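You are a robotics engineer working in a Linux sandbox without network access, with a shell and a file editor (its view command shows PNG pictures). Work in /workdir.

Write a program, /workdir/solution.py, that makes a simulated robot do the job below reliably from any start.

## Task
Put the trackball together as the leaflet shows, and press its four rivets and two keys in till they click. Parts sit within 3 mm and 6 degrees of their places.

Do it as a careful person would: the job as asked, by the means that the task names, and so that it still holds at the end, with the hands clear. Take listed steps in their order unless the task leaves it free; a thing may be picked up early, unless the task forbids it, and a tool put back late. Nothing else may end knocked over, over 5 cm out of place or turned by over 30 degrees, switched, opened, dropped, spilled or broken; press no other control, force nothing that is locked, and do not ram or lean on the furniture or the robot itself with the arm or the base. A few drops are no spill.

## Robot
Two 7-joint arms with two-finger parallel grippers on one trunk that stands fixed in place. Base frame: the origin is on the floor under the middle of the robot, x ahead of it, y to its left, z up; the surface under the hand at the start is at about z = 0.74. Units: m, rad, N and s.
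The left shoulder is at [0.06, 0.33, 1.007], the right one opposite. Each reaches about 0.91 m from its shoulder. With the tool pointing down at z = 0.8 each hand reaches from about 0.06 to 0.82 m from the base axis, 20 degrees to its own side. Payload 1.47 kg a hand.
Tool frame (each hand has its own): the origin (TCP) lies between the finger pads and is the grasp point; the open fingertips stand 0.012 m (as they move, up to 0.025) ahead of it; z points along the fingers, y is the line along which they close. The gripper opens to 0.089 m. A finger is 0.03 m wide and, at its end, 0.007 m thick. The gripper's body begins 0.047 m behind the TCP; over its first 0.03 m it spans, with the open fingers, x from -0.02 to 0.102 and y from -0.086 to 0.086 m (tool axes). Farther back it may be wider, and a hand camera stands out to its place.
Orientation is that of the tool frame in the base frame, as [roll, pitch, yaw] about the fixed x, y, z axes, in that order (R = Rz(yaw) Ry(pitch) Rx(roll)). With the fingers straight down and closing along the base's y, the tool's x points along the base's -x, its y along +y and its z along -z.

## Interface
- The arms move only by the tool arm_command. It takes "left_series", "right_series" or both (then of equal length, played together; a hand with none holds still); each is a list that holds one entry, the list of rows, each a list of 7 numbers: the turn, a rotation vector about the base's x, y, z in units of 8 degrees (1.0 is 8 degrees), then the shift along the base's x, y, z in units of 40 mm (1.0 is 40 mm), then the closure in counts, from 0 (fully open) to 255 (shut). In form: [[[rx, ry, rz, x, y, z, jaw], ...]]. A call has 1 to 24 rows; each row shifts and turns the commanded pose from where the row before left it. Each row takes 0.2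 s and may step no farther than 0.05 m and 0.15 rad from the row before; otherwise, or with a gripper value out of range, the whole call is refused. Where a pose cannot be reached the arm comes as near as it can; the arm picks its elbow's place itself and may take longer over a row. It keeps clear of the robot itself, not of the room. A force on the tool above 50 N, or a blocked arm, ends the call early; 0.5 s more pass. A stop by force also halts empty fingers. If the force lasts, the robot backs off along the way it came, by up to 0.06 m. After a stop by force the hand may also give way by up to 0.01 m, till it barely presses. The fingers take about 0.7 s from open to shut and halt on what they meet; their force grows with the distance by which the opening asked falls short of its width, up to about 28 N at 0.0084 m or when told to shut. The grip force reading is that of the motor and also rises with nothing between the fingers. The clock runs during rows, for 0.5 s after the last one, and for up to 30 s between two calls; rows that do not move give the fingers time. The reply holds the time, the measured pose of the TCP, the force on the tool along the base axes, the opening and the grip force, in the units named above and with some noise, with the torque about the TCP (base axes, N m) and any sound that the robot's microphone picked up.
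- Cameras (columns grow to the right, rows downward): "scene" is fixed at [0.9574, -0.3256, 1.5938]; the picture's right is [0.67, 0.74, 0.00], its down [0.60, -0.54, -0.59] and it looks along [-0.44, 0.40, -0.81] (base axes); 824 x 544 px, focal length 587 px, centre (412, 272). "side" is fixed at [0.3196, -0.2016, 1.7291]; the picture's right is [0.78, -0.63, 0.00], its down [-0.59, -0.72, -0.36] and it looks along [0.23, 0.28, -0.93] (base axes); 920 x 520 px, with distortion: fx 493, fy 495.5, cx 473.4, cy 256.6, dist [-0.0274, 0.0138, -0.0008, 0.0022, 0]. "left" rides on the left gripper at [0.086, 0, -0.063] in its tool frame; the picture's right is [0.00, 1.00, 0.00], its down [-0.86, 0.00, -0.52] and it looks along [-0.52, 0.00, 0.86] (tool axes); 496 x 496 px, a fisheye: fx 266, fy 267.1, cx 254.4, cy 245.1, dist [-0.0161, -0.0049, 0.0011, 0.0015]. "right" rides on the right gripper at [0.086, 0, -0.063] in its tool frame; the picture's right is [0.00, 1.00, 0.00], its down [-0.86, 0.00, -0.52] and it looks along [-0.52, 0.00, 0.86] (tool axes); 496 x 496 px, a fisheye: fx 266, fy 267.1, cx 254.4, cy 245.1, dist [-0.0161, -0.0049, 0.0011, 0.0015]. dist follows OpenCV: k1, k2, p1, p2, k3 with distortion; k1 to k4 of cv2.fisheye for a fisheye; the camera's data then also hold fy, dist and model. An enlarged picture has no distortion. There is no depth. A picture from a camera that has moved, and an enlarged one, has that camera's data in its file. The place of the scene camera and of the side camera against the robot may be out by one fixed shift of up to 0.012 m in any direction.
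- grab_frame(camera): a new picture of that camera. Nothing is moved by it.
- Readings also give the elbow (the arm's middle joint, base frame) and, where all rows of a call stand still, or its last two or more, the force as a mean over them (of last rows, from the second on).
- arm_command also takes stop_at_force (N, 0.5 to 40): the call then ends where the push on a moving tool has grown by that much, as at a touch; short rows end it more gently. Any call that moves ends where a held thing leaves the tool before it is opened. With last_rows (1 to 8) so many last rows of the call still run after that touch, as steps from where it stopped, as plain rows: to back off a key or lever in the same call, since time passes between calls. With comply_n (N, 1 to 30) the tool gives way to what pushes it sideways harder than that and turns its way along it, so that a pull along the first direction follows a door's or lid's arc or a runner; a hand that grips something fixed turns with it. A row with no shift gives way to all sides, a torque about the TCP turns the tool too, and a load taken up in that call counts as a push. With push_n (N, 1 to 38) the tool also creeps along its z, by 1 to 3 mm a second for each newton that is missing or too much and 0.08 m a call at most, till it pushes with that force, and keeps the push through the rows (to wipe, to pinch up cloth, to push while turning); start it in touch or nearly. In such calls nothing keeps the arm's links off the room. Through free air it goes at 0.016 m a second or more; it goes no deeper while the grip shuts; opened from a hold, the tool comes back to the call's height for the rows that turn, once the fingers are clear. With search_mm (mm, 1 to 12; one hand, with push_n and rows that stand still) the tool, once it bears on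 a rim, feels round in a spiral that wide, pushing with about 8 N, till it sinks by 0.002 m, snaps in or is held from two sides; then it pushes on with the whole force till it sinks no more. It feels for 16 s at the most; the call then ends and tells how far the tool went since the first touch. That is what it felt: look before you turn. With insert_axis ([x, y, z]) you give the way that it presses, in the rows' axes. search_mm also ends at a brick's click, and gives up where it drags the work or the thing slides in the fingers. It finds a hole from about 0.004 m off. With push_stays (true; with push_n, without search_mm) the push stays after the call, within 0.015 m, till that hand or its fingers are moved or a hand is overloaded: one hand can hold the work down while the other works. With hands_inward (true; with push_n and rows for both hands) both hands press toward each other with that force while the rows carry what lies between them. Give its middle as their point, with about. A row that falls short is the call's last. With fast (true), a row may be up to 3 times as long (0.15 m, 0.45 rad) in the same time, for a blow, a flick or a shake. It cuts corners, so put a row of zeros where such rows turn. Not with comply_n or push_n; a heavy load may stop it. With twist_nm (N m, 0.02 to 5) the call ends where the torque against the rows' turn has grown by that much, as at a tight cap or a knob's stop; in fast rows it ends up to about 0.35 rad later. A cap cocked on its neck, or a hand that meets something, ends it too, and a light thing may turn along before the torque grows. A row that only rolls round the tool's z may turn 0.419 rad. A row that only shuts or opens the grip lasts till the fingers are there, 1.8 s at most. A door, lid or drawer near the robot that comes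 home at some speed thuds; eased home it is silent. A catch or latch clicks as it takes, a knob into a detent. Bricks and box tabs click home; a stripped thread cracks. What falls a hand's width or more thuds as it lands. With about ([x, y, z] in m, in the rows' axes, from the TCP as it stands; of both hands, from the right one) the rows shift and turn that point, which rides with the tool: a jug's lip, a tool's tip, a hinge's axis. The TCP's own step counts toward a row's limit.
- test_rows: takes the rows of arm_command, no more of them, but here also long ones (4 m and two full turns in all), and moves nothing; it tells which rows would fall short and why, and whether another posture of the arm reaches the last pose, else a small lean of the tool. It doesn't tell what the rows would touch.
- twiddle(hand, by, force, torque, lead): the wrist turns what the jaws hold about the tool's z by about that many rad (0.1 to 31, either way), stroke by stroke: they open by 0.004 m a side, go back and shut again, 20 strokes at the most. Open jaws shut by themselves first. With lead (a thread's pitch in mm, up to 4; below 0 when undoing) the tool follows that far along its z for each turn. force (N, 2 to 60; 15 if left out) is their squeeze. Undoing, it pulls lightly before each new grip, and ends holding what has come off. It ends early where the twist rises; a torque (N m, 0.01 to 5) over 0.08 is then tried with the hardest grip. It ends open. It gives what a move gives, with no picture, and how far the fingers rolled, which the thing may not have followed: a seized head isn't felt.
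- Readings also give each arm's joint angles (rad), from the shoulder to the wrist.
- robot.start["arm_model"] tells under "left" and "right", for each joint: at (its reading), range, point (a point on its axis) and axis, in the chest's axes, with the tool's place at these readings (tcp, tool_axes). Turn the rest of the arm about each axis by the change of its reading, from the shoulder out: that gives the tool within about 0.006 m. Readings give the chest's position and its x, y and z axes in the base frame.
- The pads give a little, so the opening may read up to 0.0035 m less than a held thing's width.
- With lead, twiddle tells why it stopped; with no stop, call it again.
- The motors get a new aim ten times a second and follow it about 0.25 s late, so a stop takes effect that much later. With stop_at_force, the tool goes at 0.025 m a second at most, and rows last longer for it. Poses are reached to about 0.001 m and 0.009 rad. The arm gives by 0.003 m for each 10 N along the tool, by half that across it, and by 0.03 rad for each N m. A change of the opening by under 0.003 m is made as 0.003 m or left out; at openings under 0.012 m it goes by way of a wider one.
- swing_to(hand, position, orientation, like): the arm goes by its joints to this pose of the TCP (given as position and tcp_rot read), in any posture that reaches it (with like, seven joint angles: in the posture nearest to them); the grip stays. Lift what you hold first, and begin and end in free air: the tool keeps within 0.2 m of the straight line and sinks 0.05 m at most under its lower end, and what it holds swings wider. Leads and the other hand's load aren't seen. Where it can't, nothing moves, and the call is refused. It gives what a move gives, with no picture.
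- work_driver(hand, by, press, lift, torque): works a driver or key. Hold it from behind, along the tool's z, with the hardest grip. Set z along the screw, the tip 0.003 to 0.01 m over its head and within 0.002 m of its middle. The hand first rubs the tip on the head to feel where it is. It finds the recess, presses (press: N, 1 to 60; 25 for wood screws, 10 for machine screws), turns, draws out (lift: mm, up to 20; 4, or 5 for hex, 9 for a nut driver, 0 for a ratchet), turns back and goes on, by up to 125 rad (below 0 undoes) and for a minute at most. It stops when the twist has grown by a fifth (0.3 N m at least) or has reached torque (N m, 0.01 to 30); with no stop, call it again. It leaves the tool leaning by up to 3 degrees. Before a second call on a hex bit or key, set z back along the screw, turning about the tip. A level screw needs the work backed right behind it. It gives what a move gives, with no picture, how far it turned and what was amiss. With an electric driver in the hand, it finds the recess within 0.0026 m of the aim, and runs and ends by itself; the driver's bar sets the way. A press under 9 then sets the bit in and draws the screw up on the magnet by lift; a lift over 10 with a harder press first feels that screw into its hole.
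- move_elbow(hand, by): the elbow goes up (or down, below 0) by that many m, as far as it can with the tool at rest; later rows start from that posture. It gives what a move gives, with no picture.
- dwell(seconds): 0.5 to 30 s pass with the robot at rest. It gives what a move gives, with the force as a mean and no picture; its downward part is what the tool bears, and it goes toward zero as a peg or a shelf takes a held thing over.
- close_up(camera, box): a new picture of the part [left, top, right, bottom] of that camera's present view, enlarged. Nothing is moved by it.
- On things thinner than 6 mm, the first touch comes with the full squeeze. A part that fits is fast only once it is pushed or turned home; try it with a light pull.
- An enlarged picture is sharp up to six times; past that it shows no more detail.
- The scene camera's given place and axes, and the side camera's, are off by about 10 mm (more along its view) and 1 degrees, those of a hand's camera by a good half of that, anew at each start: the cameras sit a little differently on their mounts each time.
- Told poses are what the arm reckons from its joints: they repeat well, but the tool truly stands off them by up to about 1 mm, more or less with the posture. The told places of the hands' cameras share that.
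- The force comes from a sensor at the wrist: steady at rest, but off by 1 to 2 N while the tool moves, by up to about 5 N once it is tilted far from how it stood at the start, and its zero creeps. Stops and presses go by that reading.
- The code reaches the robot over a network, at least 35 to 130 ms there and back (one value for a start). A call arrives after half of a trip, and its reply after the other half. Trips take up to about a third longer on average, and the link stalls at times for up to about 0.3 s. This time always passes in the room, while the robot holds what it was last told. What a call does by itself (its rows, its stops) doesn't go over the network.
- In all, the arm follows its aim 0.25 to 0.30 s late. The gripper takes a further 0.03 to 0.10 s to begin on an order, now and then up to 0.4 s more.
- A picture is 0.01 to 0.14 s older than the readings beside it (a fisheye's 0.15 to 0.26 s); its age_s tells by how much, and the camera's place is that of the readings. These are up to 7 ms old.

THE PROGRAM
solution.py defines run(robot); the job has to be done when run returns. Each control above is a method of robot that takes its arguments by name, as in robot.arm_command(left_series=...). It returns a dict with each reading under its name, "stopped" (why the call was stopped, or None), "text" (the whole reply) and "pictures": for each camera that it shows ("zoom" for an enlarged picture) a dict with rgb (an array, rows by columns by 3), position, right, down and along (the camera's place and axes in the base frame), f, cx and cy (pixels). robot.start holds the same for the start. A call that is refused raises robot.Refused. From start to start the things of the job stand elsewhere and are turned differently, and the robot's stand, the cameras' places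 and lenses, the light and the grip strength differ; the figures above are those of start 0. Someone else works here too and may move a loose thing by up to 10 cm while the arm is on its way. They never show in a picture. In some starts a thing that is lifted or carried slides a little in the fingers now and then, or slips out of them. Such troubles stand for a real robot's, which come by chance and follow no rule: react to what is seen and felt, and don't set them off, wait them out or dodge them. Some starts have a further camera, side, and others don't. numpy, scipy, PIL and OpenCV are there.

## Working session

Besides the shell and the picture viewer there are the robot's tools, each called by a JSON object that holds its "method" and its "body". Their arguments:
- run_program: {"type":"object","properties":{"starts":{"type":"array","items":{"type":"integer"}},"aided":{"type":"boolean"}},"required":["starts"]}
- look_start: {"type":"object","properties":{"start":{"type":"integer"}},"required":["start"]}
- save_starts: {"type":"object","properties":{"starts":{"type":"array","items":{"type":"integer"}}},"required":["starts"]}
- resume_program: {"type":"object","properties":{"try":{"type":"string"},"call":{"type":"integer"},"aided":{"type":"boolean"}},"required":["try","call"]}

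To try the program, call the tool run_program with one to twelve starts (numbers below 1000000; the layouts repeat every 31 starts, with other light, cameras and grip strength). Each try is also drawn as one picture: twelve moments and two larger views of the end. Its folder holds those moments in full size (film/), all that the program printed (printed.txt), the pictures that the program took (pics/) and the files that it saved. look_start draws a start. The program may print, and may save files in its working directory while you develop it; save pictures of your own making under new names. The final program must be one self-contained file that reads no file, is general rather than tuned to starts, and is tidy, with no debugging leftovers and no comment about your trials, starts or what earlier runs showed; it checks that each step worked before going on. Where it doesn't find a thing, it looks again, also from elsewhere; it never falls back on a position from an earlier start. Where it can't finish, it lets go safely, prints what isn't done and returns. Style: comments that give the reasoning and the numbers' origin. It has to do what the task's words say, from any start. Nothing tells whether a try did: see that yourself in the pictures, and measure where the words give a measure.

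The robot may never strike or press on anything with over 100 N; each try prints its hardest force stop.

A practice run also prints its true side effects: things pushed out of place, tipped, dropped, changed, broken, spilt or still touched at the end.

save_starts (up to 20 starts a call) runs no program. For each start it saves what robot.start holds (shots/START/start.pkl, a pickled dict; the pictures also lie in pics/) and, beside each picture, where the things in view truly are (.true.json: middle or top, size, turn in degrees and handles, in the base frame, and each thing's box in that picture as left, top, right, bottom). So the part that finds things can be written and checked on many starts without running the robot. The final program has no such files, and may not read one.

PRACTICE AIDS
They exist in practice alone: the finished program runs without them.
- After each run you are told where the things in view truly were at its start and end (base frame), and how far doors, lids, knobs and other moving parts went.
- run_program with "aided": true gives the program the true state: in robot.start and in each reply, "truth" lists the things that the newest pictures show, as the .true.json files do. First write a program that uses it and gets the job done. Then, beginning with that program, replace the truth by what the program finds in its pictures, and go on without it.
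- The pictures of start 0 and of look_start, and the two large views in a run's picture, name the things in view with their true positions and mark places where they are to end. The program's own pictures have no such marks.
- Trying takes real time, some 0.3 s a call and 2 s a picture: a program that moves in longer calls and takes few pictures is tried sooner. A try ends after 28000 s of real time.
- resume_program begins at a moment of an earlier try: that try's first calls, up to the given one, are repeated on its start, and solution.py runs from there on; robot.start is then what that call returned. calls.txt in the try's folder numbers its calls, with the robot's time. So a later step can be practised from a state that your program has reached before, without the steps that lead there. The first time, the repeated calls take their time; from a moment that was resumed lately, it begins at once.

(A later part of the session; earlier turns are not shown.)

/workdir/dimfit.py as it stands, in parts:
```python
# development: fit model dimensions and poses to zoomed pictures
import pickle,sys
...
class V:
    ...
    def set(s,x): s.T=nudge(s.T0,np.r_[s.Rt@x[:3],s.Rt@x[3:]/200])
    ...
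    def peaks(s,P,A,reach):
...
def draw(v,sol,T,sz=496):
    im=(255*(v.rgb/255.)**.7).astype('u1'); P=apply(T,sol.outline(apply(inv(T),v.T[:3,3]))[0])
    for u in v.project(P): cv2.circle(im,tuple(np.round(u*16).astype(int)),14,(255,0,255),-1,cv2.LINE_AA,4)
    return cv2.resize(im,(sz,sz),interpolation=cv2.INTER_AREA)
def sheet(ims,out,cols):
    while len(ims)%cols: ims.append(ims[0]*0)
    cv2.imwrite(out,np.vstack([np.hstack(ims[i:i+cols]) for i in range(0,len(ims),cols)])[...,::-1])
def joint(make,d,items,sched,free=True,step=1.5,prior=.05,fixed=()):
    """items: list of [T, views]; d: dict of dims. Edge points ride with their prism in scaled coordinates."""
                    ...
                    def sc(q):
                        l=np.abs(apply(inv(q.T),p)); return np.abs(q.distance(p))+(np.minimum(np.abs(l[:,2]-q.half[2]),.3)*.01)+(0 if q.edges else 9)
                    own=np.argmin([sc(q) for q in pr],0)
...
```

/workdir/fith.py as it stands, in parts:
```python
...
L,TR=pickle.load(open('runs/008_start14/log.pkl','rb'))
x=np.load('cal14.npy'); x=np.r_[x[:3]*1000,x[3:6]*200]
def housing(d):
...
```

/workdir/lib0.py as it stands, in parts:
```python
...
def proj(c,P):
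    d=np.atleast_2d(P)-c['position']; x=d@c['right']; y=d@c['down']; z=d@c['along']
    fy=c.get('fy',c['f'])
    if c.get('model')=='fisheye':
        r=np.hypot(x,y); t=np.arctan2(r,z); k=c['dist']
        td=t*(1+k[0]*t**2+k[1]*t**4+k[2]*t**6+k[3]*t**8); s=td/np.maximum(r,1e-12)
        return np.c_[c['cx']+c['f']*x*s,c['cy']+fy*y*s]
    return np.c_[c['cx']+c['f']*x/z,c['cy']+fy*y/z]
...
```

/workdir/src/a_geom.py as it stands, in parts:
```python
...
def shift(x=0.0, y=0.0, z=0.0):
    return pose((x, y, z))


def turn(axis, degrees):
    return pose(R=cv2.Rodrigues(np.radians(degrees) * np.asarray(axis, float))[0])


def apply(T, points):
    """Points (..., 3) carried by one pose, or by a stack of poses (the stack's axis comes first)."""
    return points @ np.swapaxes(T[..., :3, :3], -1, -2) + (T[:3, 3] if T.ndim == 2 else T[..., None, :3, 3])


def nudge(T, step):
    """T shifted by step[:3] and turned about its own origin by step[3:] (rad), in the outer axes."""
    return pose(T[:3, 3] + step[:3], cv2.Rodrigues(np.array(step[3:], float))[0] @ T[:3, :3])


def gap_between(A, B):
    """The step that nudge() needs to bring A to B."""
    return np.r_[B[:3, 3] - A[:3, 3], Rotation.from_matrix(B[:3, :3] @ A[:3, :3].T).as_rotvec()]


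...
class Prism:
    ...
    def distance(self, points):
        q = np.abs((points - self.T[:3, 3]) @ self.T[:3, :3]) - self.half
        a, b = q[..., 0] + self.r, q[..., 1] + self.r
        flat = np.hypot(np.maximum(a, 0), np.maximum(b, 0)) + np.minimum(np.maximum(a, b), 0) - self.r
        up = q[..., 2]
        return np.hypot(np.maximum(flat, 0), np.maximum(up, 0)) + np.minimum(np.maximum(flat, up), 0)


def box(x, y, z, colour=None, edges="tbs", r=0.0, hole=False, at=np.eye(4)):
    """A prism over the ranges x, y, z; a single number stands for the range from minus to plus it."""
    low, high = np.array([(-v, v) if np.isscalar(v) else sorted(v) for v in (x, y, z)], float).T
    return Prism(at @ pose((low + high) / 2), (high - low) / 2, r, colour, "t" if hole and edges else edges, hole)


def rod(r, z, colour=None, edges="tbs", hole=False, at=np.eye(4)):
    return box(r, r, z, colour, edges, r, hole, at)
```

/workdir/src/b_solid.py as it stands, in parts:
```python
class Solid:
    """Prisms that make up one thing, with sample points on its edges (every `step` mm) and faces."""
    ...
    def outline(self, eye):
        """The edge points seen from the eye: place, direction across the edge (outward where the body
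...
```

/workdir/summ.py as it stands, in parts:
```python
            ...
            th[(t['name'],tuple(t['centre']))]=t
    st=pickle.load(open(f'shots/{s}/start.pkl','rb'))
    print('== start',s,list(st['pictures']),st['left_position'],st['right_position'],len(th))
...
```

View /workdir/v/m0.png

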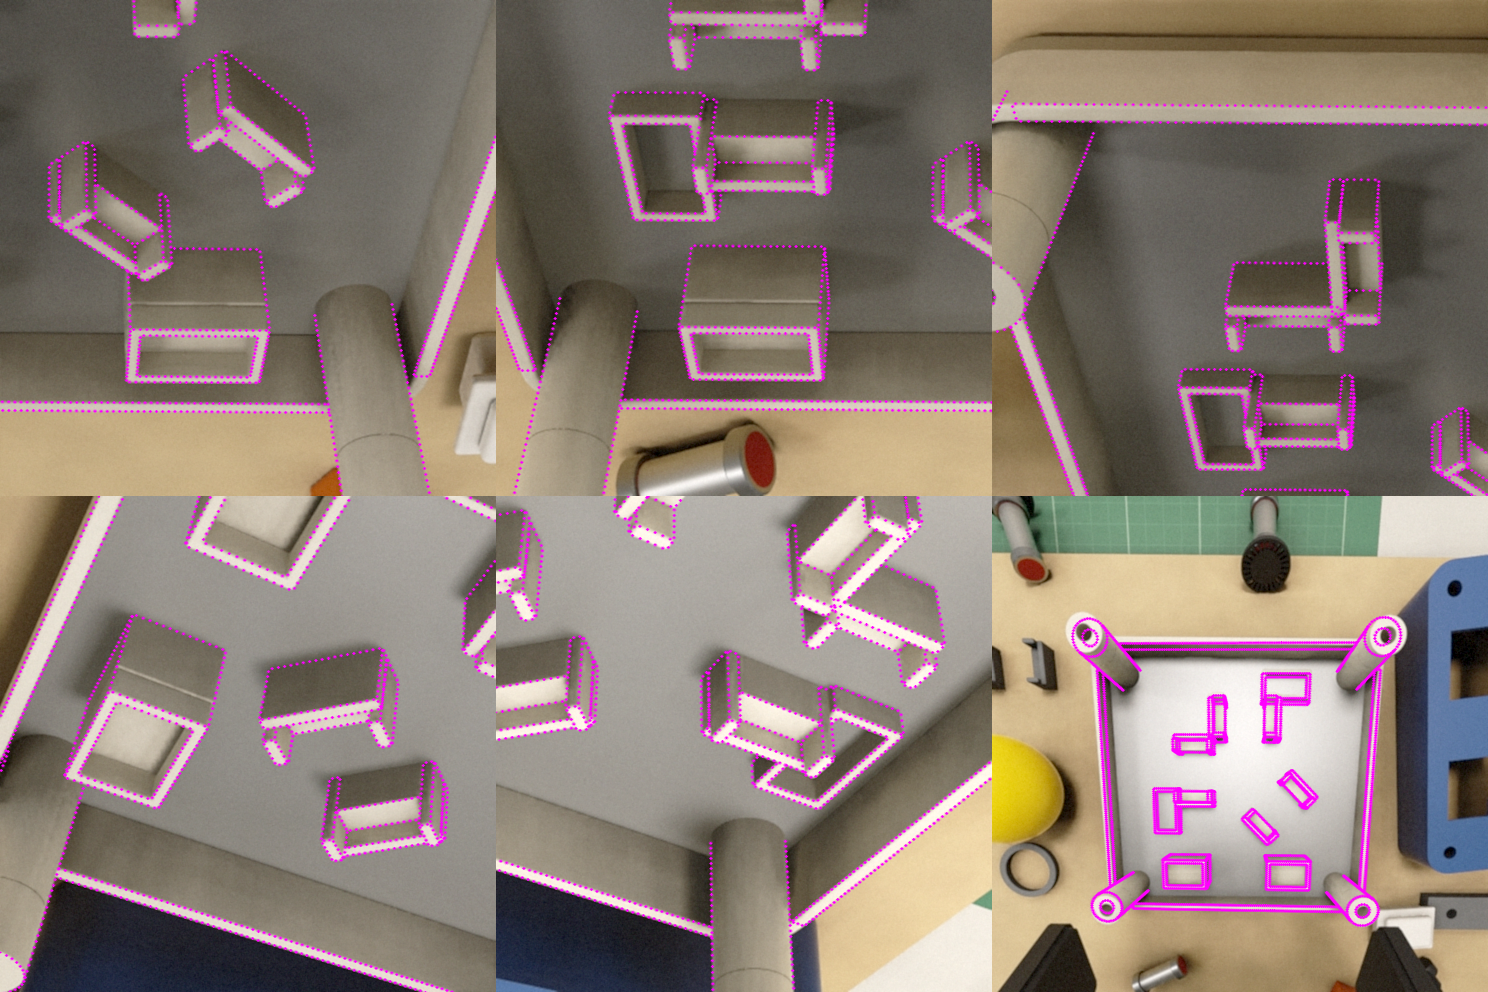

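```bash
cd /workdir; cat > fith2.py <<'E'
src=open('fith.py').read().split('items=')[0]; exec(src)
d,Ts=pickle.load(open('hfit.pkl','rb'))
items=[[shift(570,89,754.6),[V(L[i][1],x) for i in range(b,b+5)]] for b in range(0,30,5)]
joint(housing,d,items,(4,3,2,1.5),False,2)
d=joint(housing,d,items,(1.5,1,1,.7,.7,.5,.5),True,2,fixed=('swf',))
print({k:round(float(v),2) for k,v in d.items()})
def mount(items):
    obs=[(v[0],inv(v[0].T)@T) for T,v in items]
    def res(y):
        r=[]
        for v,C in obs:
            v.set(y[:6]); g=gap_between(nudge(shift(570,90,750),y[6:]/[1,1,1,200,200,200]),v.T@C); r+=list(g*[1,1,1,100,100,100])
        return np.array(r)
    o=least_squares(res,np.zeros(12)); print(o.x); print(res(o.x).reshape(-1,6)); return o.x[:6]
xl=mount(items)
R=[c for t,c in L if t=='housingR']
best=[]
sol=Solid(housing(d),3)
its=[]
for c in R:
    v=V(c); bs=[]
    for dx in itertools.product((-6,-3,0,3,6),repeat=3):
        T=shift(570,90,750)@shift(*dx); p,a,_,_=sol.outline(apply(inv(T),v.T[:3,3])); u,n,S,G=v.peaks(apply(T,p),a,4); bs.append(((G*np.exp(-.5*(S/1.2)**2)).sum(),dx))
    its.append([shift(570,90,750)@shift(*max(bs)[1]),[v]])
joint(housing,d,its,(4,4,3,3,2,2,1.5,1),False,2)
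sheet([draw(v[0],sol,T,330) for T,v in its],'v/m0.png',5)
xr=mount(its)
pickle.dump((d,xl,xr),open('hfit2.pkl','wb'))
E
python3 fith2.py
```

```text
rms 0.171 support 0.32
rms 0.103 support 0.24
{'ix': 69.93, 'iy': 71.93, 'wall': 23.77, 'px': 60.99, 'py': 62.97, 'pr': 7.55, 'hr': 3.3, 'floor': 7.39, 'swx': -51.0, 'swy': 29.97, 'swa': 6.5, 'swb': 10.5, 't': 2.0, 'swz': 25.77, 'swf': 18.0, 's1x': 54.96, 's1y': -26.98, 'sa': 5.47, 'sb': 11.45, 'sz': 12.76, 's2x': -15.0, 's2y': 42.98, 'r1x': 36.92, 'r1y': -4.0, 'r2x': 7.98, 'r2y': 25.02, 'r3x': -12.52, 'r3y': -24.44, 'r3a': -44.97, 'e0': 17.52, 'e1': 19.93, 'ew': 10.71, 'ez': 19.87, 'c0': 11.08, 'c1': 17.47, 'ci': 8.47, 'co': 10.7, 'cz': 22.68, 'pz': 15.76}
[-4.76  4.63  9.34  0.34  0.08 -1.98  0.37 -1.21  1.35 -0.28 -0.66 -0.26]
[[ 0.14 -0.02  0.07  0.08  0.08  0.12]
 [-0.08 -0.16  0.24  0.06 -0.08  0.03]
 [-0.01 -0.4  -0.2  -0.3   0.18 -0.04]
 [-0.08  0.44  0.06  0.2  -0.23 -0.15]
 [ 0.08  0.11 -0.06 -0.02 -0.04 -0.01]
 [-0.04  0.03 -0.11 -0.03  0.09  0.04]]
rms 0.205 support 0.56
[ 2.33  4.63 -3.93  0.41 -0.96  0.88  0.63 -0.24 -1.05 -0.08  0.16 -1.  ]
[[-0.1  -0.09  0.08 -0.07 -0.08 -0.06]
 [ 0.1  -0.05  0.11 -0.28 -0.21 -0.01]
 [ 0.01  0.05 -0.02  0.25  0.04  0.07]
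 [ 0.06 -0.03  0.16  0.03  0.16 -0.  ]
 [-0.08  0.12 -0.32  0.07  0.09  0.01]]
```

View /workdir/v/m0.png

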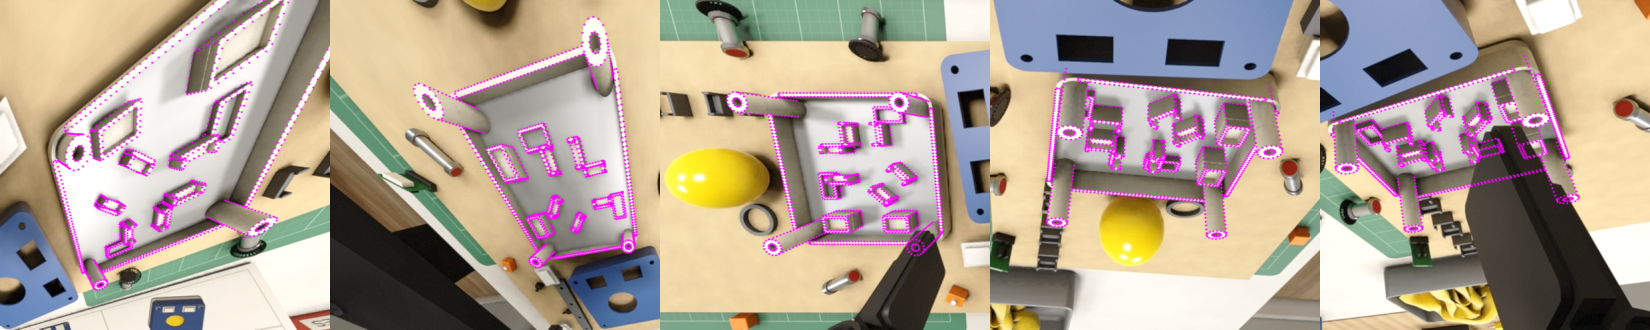

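```bash
cd /workdir; cat > fitp.py <<'E'
from dimfit import *
L,TR=pickle.load(open('runs/007_start14/log.pkl','rb')); L2,_=pickle.load(open('runs/008_start14/log.pkl','rb'))
_,xl,xr=pickle.load(open('hfit2.pkl','rb'))
mk=lambda i,L=L:V(L[i][1],xl if L[i][1]['hand']=='left' else xr)
AX=turn(Y,90)
def idler(d): return [rod(d['r'],d['a'],'steel','s',at=AX),rod(8,(d['a'],17),'steel',at=AX),rod(d['red'],(16,17),hole=True,at=AX),rod(8,(-17,-d['a']),'steel',at=AX)]
def enc(d): return [rod(6.5,12,'steel','s',at=AX),rod(8,(12,17),'steel',at=AX),rod(8,(-17,-12),'steel',at=AX),rod(d['sh'],(17,d['w0']),'steel','s',at=AX),rod(13,(d['w0'],d['w1']),'black',at=AX)]
def switch(d): return [box(10,6,(-10,d['h']),'orange'),rod(d['r'],(d['h'],10),'white')]
def sensor(d): return [box(11,d['fw'],(-16,d['fh']),'black'),box(d['pw'],(d['p0'],d['p1']),(d['fh'],16),'green'),box(d['cw'],(d['p0'],d['c']),(d['c0'],d['c1']),'white')]+[box((s*d['k0'],s*d['k1']),(d['p1'],d['k']),(d['z0'],d['z1']),'black') for s in (-1,1)]
def key(d): return [box(d['bx'],d['by'],(-10,d['f0']),'white'),box(18,14,(d['f0'],d['f1']),'white'),box(d['cx'],d['cy'],(d['c0'],10),'white',r=1.5)]
def rivet(d): return [rod(7,(d['h'],d['top']),'black'),rod(d['r'],(d['t'],d['h']),'black','s'),rod(d['r2'],(-11.5,-11),'black','b')]
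def cover(d):
    P=[box(73,75,(0,d['h']),'blue',r=d['r']),rod(d['br'],(20,d['h']),hole=True,at=shift(d['bx'],d['by']))]
    for s in (-1,1):
        P.append(box(d['ka'],d['kb'],(20,d['h']),hole=True,at=shift(d['kx'],s*d['ky'])))
        for t in (-1,1): P.append(rod(d['hr'],(20,d['h']),hole=True,at=shift(61*s,63*t)))
    return P
def rack(d):
    P=[box(d['w'],d['l'],(0,d['h']),'grey')]
    for k in (-1.5,-.5,.5,1.5): P.append(rod(d['r'],(0,d['h']),hole=True,at=shift(0,k*d['s'])))
    return P
ims=[]
def go(make,d,groups,show,fixed=(),split=True,first=(5,4,3,3,2,2,1.5),L=L,step=1.):
    items=[[T,[mk(i,L) for i in ids]] for T,ids in groups]
    joint(make,d,items,first,False,step); d=joint(make,d,items,(2.5,2,2,1.5,1.5,1.5),True,step,fixed=fixed)
    for T,_ in items: print('  ',T[:3,3],Rotation.from_matrix(T[:3,:3]).as_euler('xyz',degrees=True))
    if split: items=[[T,[v]] for T,vs in items for v in vs]
    d=joint(make,d,items,(1.5,1,1,1,.7,.7,.5),True,step,fixed=fixed); print(make.__name__,{k:round(float(v),2) for k,v in d.items()})
    sol=Solid(make(d),step); al=[(T,v) for T,vs in items for v in vs]
    for k in show: ims.append(draw(al[k][1],sol,al[k][0],330))
P=lambda x,y,z,a:shift(x,y,z)@turn(Z,a)
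go(idler,dict(r=6.5,a=12,red=6.5),[(P(443,141,759,-64),(36,43,49,56))],(1,2))
go(enc,dict(sh=1.7,w0=21,w1=24),[(P(700,206,757,19)@turn(Y,8)@shift(-3.5),(35,42,55))],(0,1))
go(switch,dict(h=6,r=2.5),[(P(426,11,761,66),(40,47,52))],(1,))
go(sensor,dict(fw=5,fh=-10,pw=11,p0=-.8,p1=.8,cw=7.5,c=-4.8,c0=6,c1=14,k0=2.5,k1=5,k=9,z0=-3,z1=5),[(P(681,326,767,-29)@shift(0,-2),(38,45,58)),(P(397,125,767,-47)@shift(0,-2),(37,44,50,57))],(0,1,2,5,6))
go(key,dict(bx=15,by=11,f0=2,f1=4,cx=14,cy=10,c0=6),[(P(481,-18,759,-86),(66,73,79,86)),(P(436,-167,759,15),(70,76,83))],(1,3,6))
go(rivet,dict(h=3.5,top=11.5,r=2.9,t=-8.5,r2=1.5),[(P(453,-215,756,-87)@turn(X,90),(63,72,78,85))],(0,1,3))
go(cover,dict(h=33,r=12,br=26,bx=8,by=-4,ka=11.5,kb=15.5,kx=-51,ky=30,hr=3.4),[(P(605,-79,749,-83),(37,40,43,46,49))],(0,2,3),split=False,L=L2,step=2)
go(rack,dict(w=10,l=75,h=15,r=3.3,s=38),[(P(484,-105,749,0),(38,41,44,47,50))],(0,),split=False,L=L2,step=2,first=(10,8,6,5,4,3))
sheet(ims,'v/m0.png',5)
E
python3 fitp.py
```

```text
rms 0.193 support 0.69
rms 0.176 support 0.7
   [443.61 141.58 758.35] [-21.17  -0.37 -63.84]
rms 0.091 support 0.6
idler {'r': 6.13, 'a': 11.85, 'red': 6.55}
rms 0.214 support 0.66
rms 0.174 support 0.7
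   [697.62 205.07 757.55] [10.65  7.08 18.88]
rms 0.09 support 0.58
enc {'sh': 0.78, 'w0': 22.48, 'w1': 22.47}
rms 0.225 support 0.68
rms 0.198 support 0.69
   [427.2   11.59 760.99] [-2.98 -0.15 66.96]
rms 0.076 support 0.65
switch {'h': 5.79, 'r': 2.65}
rms 0.172 support 0.62
rms 0.162 support 0.69
   [683.38 327.95 767.73] [  0.03  -0.15 -29.47]
   [398.43 127.12 766.36] [ -1.81  -0.24 -49.36]
rms 0.083 support 0.51
sensor {'fw': 4.7, 'fh': -8.19, 'pw': 11.27, 'p0': -0.43, 'p1': 0.15, 'cw': 8.07, 'c': -5.68, 'c0': 5.29, 'c1': 12.55, 'k0': 2.32, 'k1': 7.26, 'k': 4.36, 'z0': -3.56, 'z1': 1.91}
rms 0.228 support 0.63
rms 0.185 support 0.68
   [481.   -17.75 758.07] [  0.14   0.09 -86.82]
   [ 435.46 -166.72  758.41] [ 0.03  0.4  13.8 ]
rms 0.084 support 0.57
key {'bx': 14.55, 'by': 10.23, 'f0': 3.46, 'f1': 5.34, 'cx': 13.89, 'cy': 9.86, 'c0': 6.87}
rms 0.221 support 0.4
rms 0.209 support 0.41
   [ 452.16 -217.61  756.61] [ 80.11  -7.52 -93.45]
rms 0.105 support 0.24
rivet {'h': 1.6, 'top': 10.86, 'r': 3.33, 't': -8.5, 'r2': 3.07}
rms 0.266 support 0.6
rms 0.266 support 0.6
   [604.67 -79.39 748.99] [ -0.09   0.06 -83.28]
rms 0.121 support 0.38
cover {'h': 32.54, 'r': 12.0, 'br': 26.0, 'bx': 8.0, 'by': -4.0, 'ka': 11.5, 'kb': 15.5, 'kx': -51.0, 'ky': 30.0, 'hr': 3.4}
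rms 0.547 support 0.56
rms 0.19 support 0.58
   [ 489.67 -111.82  750.13] [ 0.08 -0.35 -0.36]
rms 0.098 support 0.45
rack {'w': 11.33, 'l': 76.96, 'h': 8.62, 'r': 3.3, 's': 38.0}
```

View /workdir/v/m0.png

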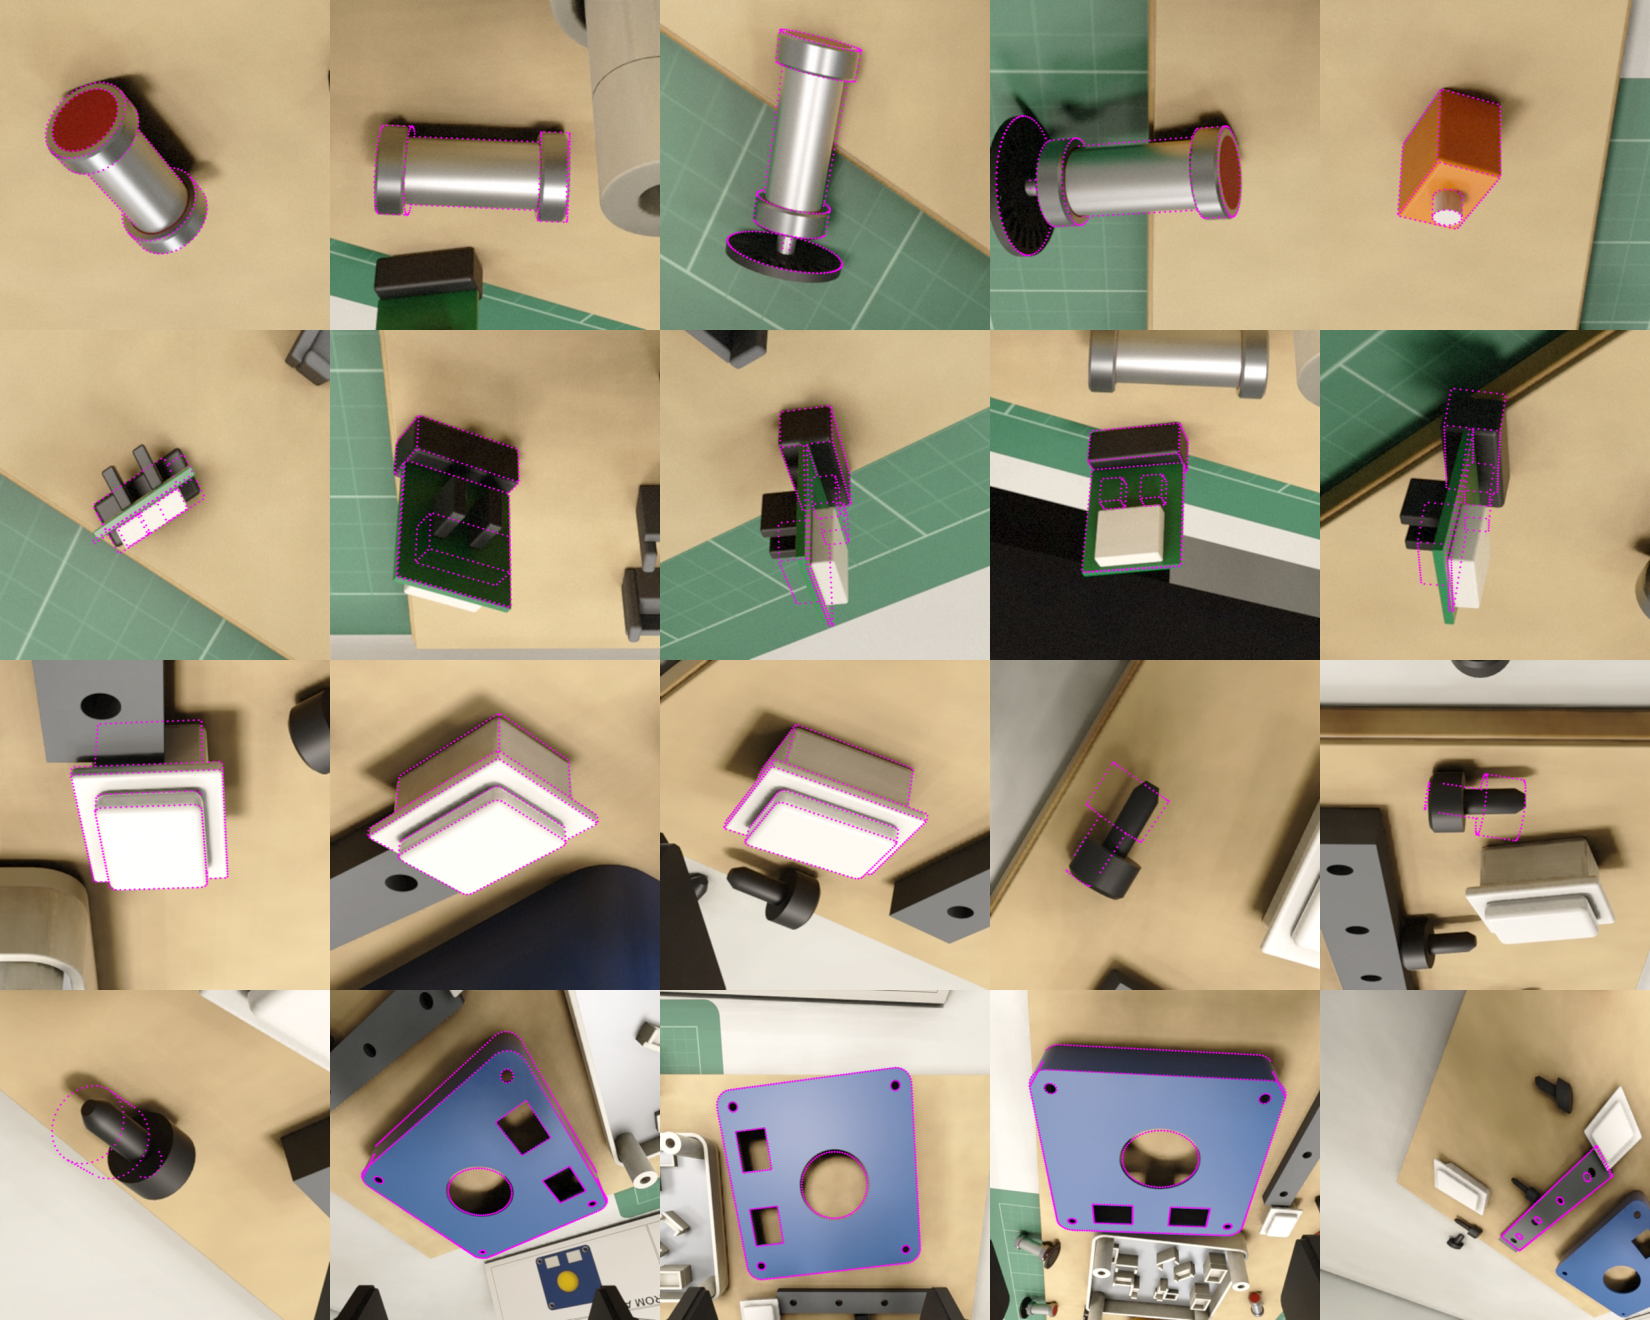

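```bash
cd /workdir; python3 - <<'E'
s=open('dimfit.py').read()
s=s.replace("return np.abs(q.distance(p))+(np.minimum(np.abs(l[:,2]-q.half[2]),.3)*.01)+(0 if q.edges else 9)","return np.abs(q.distance(p))+(np.minimum(np.abs(l[:,2]-q.half[2]),.3)*.01)+(0 if q.edges else 9)-.01*q.hole")
open('dimfit.py','w').write(s)
s=open('fitp.py').read()
s=s.replace("P(681,326,767,-29)","P(681,326,767,151)").replace("P(397,125,767,-47)","P(397,125,767,133)").replace("turn(X,90),(63","turn(X,-90),(63")
s=s.replace("rod(6.5,12,'steel','s'","rod(6,12,'steel','s'").replace("sh=1.7,w0=21,w1=24","sh=1.5,w0=22,w1=24").replace("fw=5,fh=-10","fw=4.8,fh=-8.5").replace("h=15,r=3.3,s=38","h=9,r=3.3,s=40").replace("w=10,l=75","w=11,l=77").replace("P(484,-105,749,0)","P(489,-112,749.5,0)")
s=s.replace("[[T,[v]] for T,vs in items for v in vs]","[[T,[v]] for T,vs in items for v in vs]").replace("bx=15,by=11,f0=2,f1=4,cx=14,cy=10,c0=6","bx=14.8,by=10.8,f0=3,f1=5,cx=14,cy=10,c0=6.5").replace("(0,1,3))","(0,1,3),first=(3,3,2,2,1.5))")
s=s.replace("(0,1))\ngo(switch","(0,1),fixed=('sh',),split=False)\ngo(switch")
open('fitp.py','w').write(s)
E
python3 fitp.py | grep -v rms
```

```text
   [443.6  141.58 758.34] [-21.13  -0.38 -63.85]
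idler {'r': 6.14, 'a': 11.85, 'red': 6.6}
   [697.57 205.06 757.82] [ 7.8   7.2  18.71]
enc {'sh': 1.5, 'w0': 20.82, 'w1': 20.76}
   [427.2   11.59 760.99] [-2.98 -0.15 66.96]
switch {'h': 5.79, 'r': 2.65}
   [683.01 327.58 767.77] [ -0.9    0.79 151.2 ]
   [398.45 126.88 766.46] [ -0.32  -0.09 132.09]
sensor {'fw': 4.92, 'fh': -8.7, 'pw': 11.16, 'p0': -0.73, 'p1': -0.46, 'cw': 7.19, 'c': -4.89, 'c0': 4.12, 'c1': 14.98, 'k0': 2.39, 'k1': 4.87, 'k': 8.96, 'z0': -2.01, 'z1': 5.81}
   [481.   -17.75 758.07] [  0.16   0.11 -86.8 ]
   [ 435.46 -166.72  758.4 ] [ 0.01  0.39 13.78]
key {'bx': 14.54, 'by': 10.22, 'f0': 3.46, 'f1': 5.35, 'cx': 13.89, 'cy': 9.86, 'c0': 6.87}
   [ 452.07 -215.05  755.55] [-90.09  10.35 -86.49]
rivet {'h': 3.71, 'top': 10.85, 'r': 2.94, 't': -8.5, 'r2': 1.5}
   [604.67 -79.39 748.99] [ -0.09   0.06 -83.29]
cover {'h': 32.68, 'r': 12.0, 'br': 27.42, 'bx': 8.17, 'by': -4.06, 'ka': 11.18, 'kb': 15.08, 'kx': -50.95, 'ky': 30.04, 'hr': 3.11}
   [ 489.51 -114.86  749.89] [-0.05  0.22 -0.29]
rack {'w': 11.02, 'l': 82.08, 'h': 9.31, 'r': 3.21, 's': 44.02}
```

View /workdir/v/m0.png

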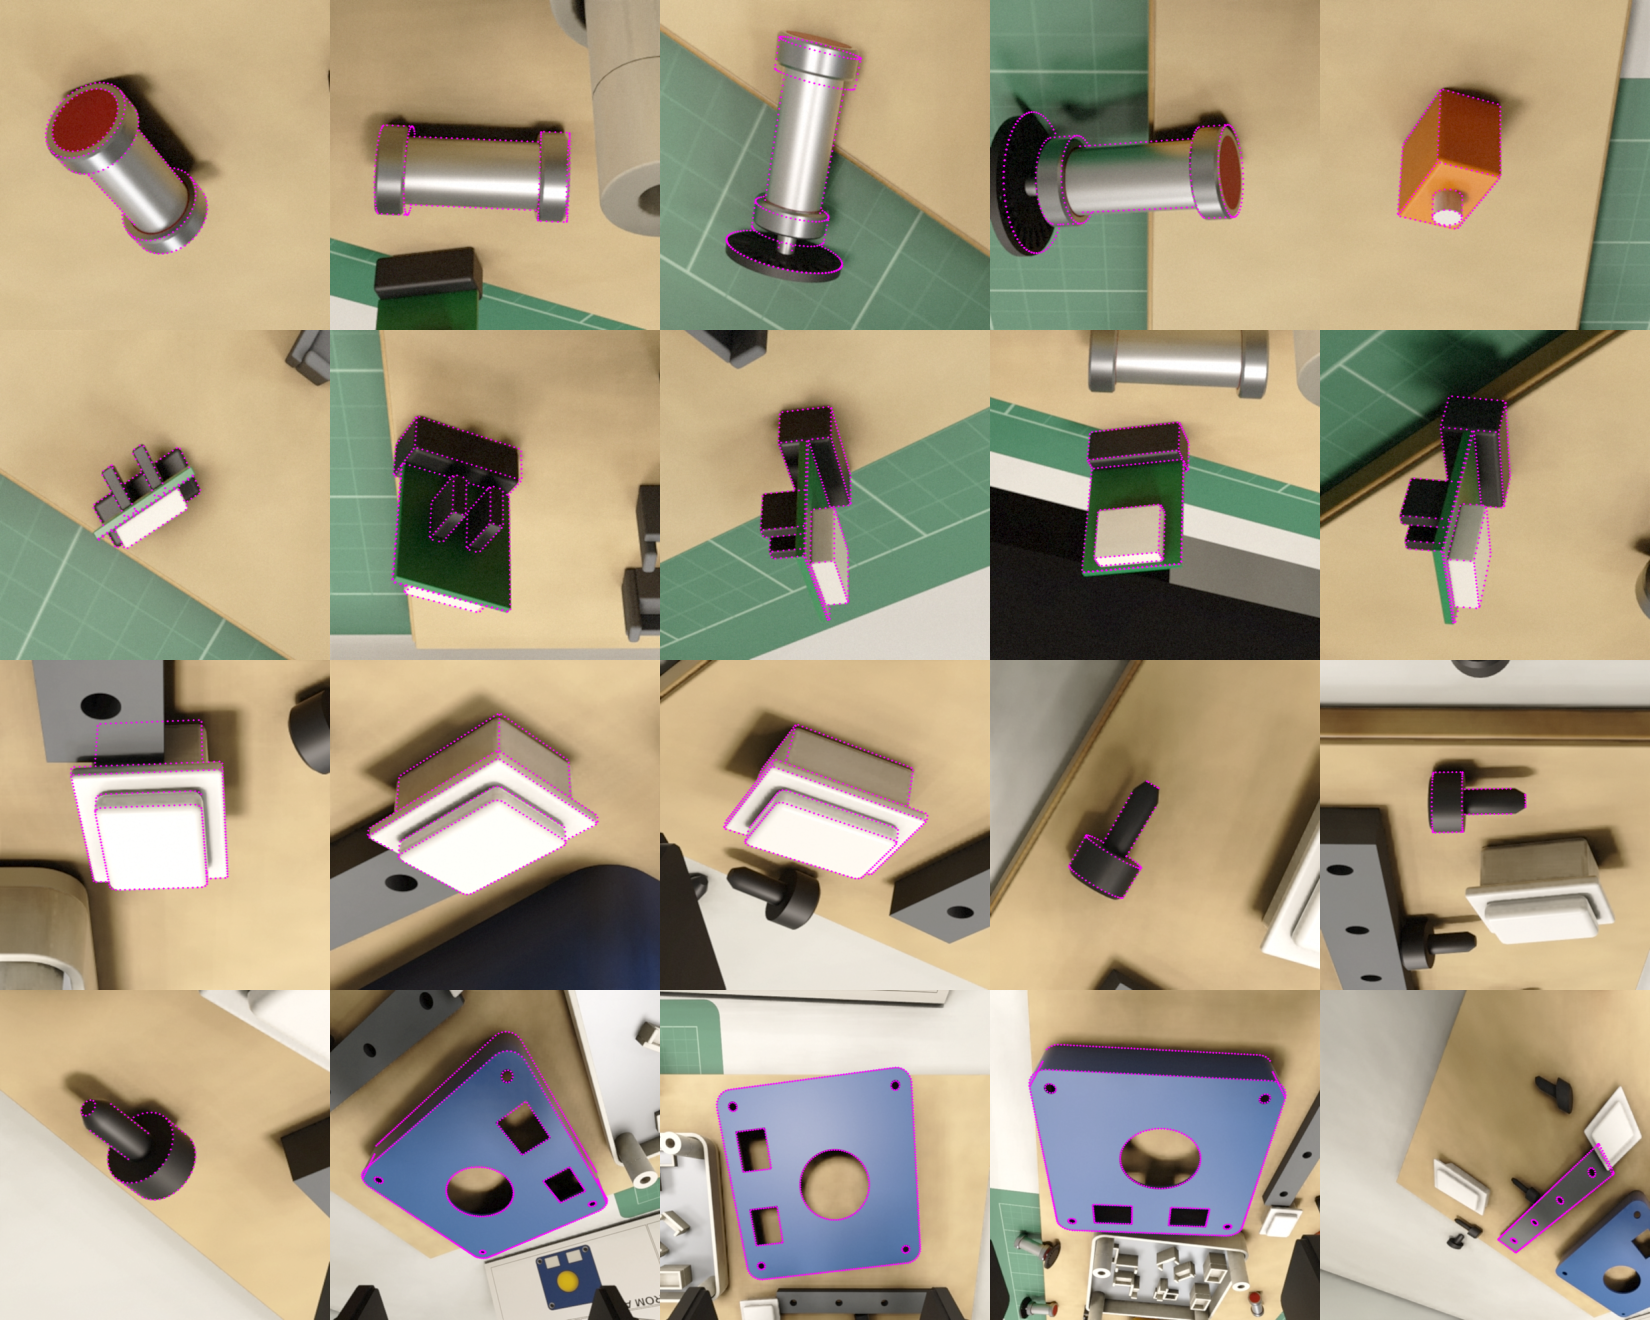

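```bash
cd /workdir
cat > truth.py <<'E'
import json,glob,pickle,numpy as np
def things(s):
    th={}
    for f in glob.glob(f'/workdir/shots/{s}/pics/*.true.json'):
        for t in json.load(open(f))['things']: th[(t['name'],tuple(t['centre']))]=t
    return list(th.values())
def housing_of(s):
    for t in things(s%31):
        if 'housing' in t['name']: return np.array(t['centre'][:2])*1000
        if 'board' in t['name']: return np.array(t['centre'][:2])*1000+[25,0]
    return np.array({2:(670,-10),7:(670,-60),27:(720,40)}[s%31],float)
E
python3 - <<'E'
from lib0 import *
from truth import *
import cv2
ims=[]
for s in (0,2,3,4,6,7,9,12,14,17,18,23,27,28,29,30):
    st=pickle.load(open(f'shots/{s}/start.pkl','rb')); H=housing_of(s); c=st['pictures']['side' if s in (0,30,17) else 'scene']
    Y,X=np.meshgrid(np.arange(620,-560,-2.5),np.arange(450,-330,-2.5))
    uv=proj(c,np.c_[X.ravel()+H[0],Y.ravel()+H[1],np.full(X.size,745)]/1000).reshape(X.shape+(2,)).astype('f4')
    im=cv2.remap(c['rgb'],uv[...,0],uv[...,1],cv2.INTER_LINEAR)
    for k in range(-500,601,100):
        for j in range(-300,401,100): cv2.circle(im,(int((620-k)/2.5),int((450-j)/2.5)),1,(255,0,0),-1)
    cv2.putText(im,f'{s} {H}',(3,14),0,.5,(255,0,255)); ims.append(im)
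cv2.imwrite('v/m0.png',np.vstack([np.hstack(ims[i:i+4]) for i in range(0,16,4)])[...,::-1])
E
```

```text
(no output)
```

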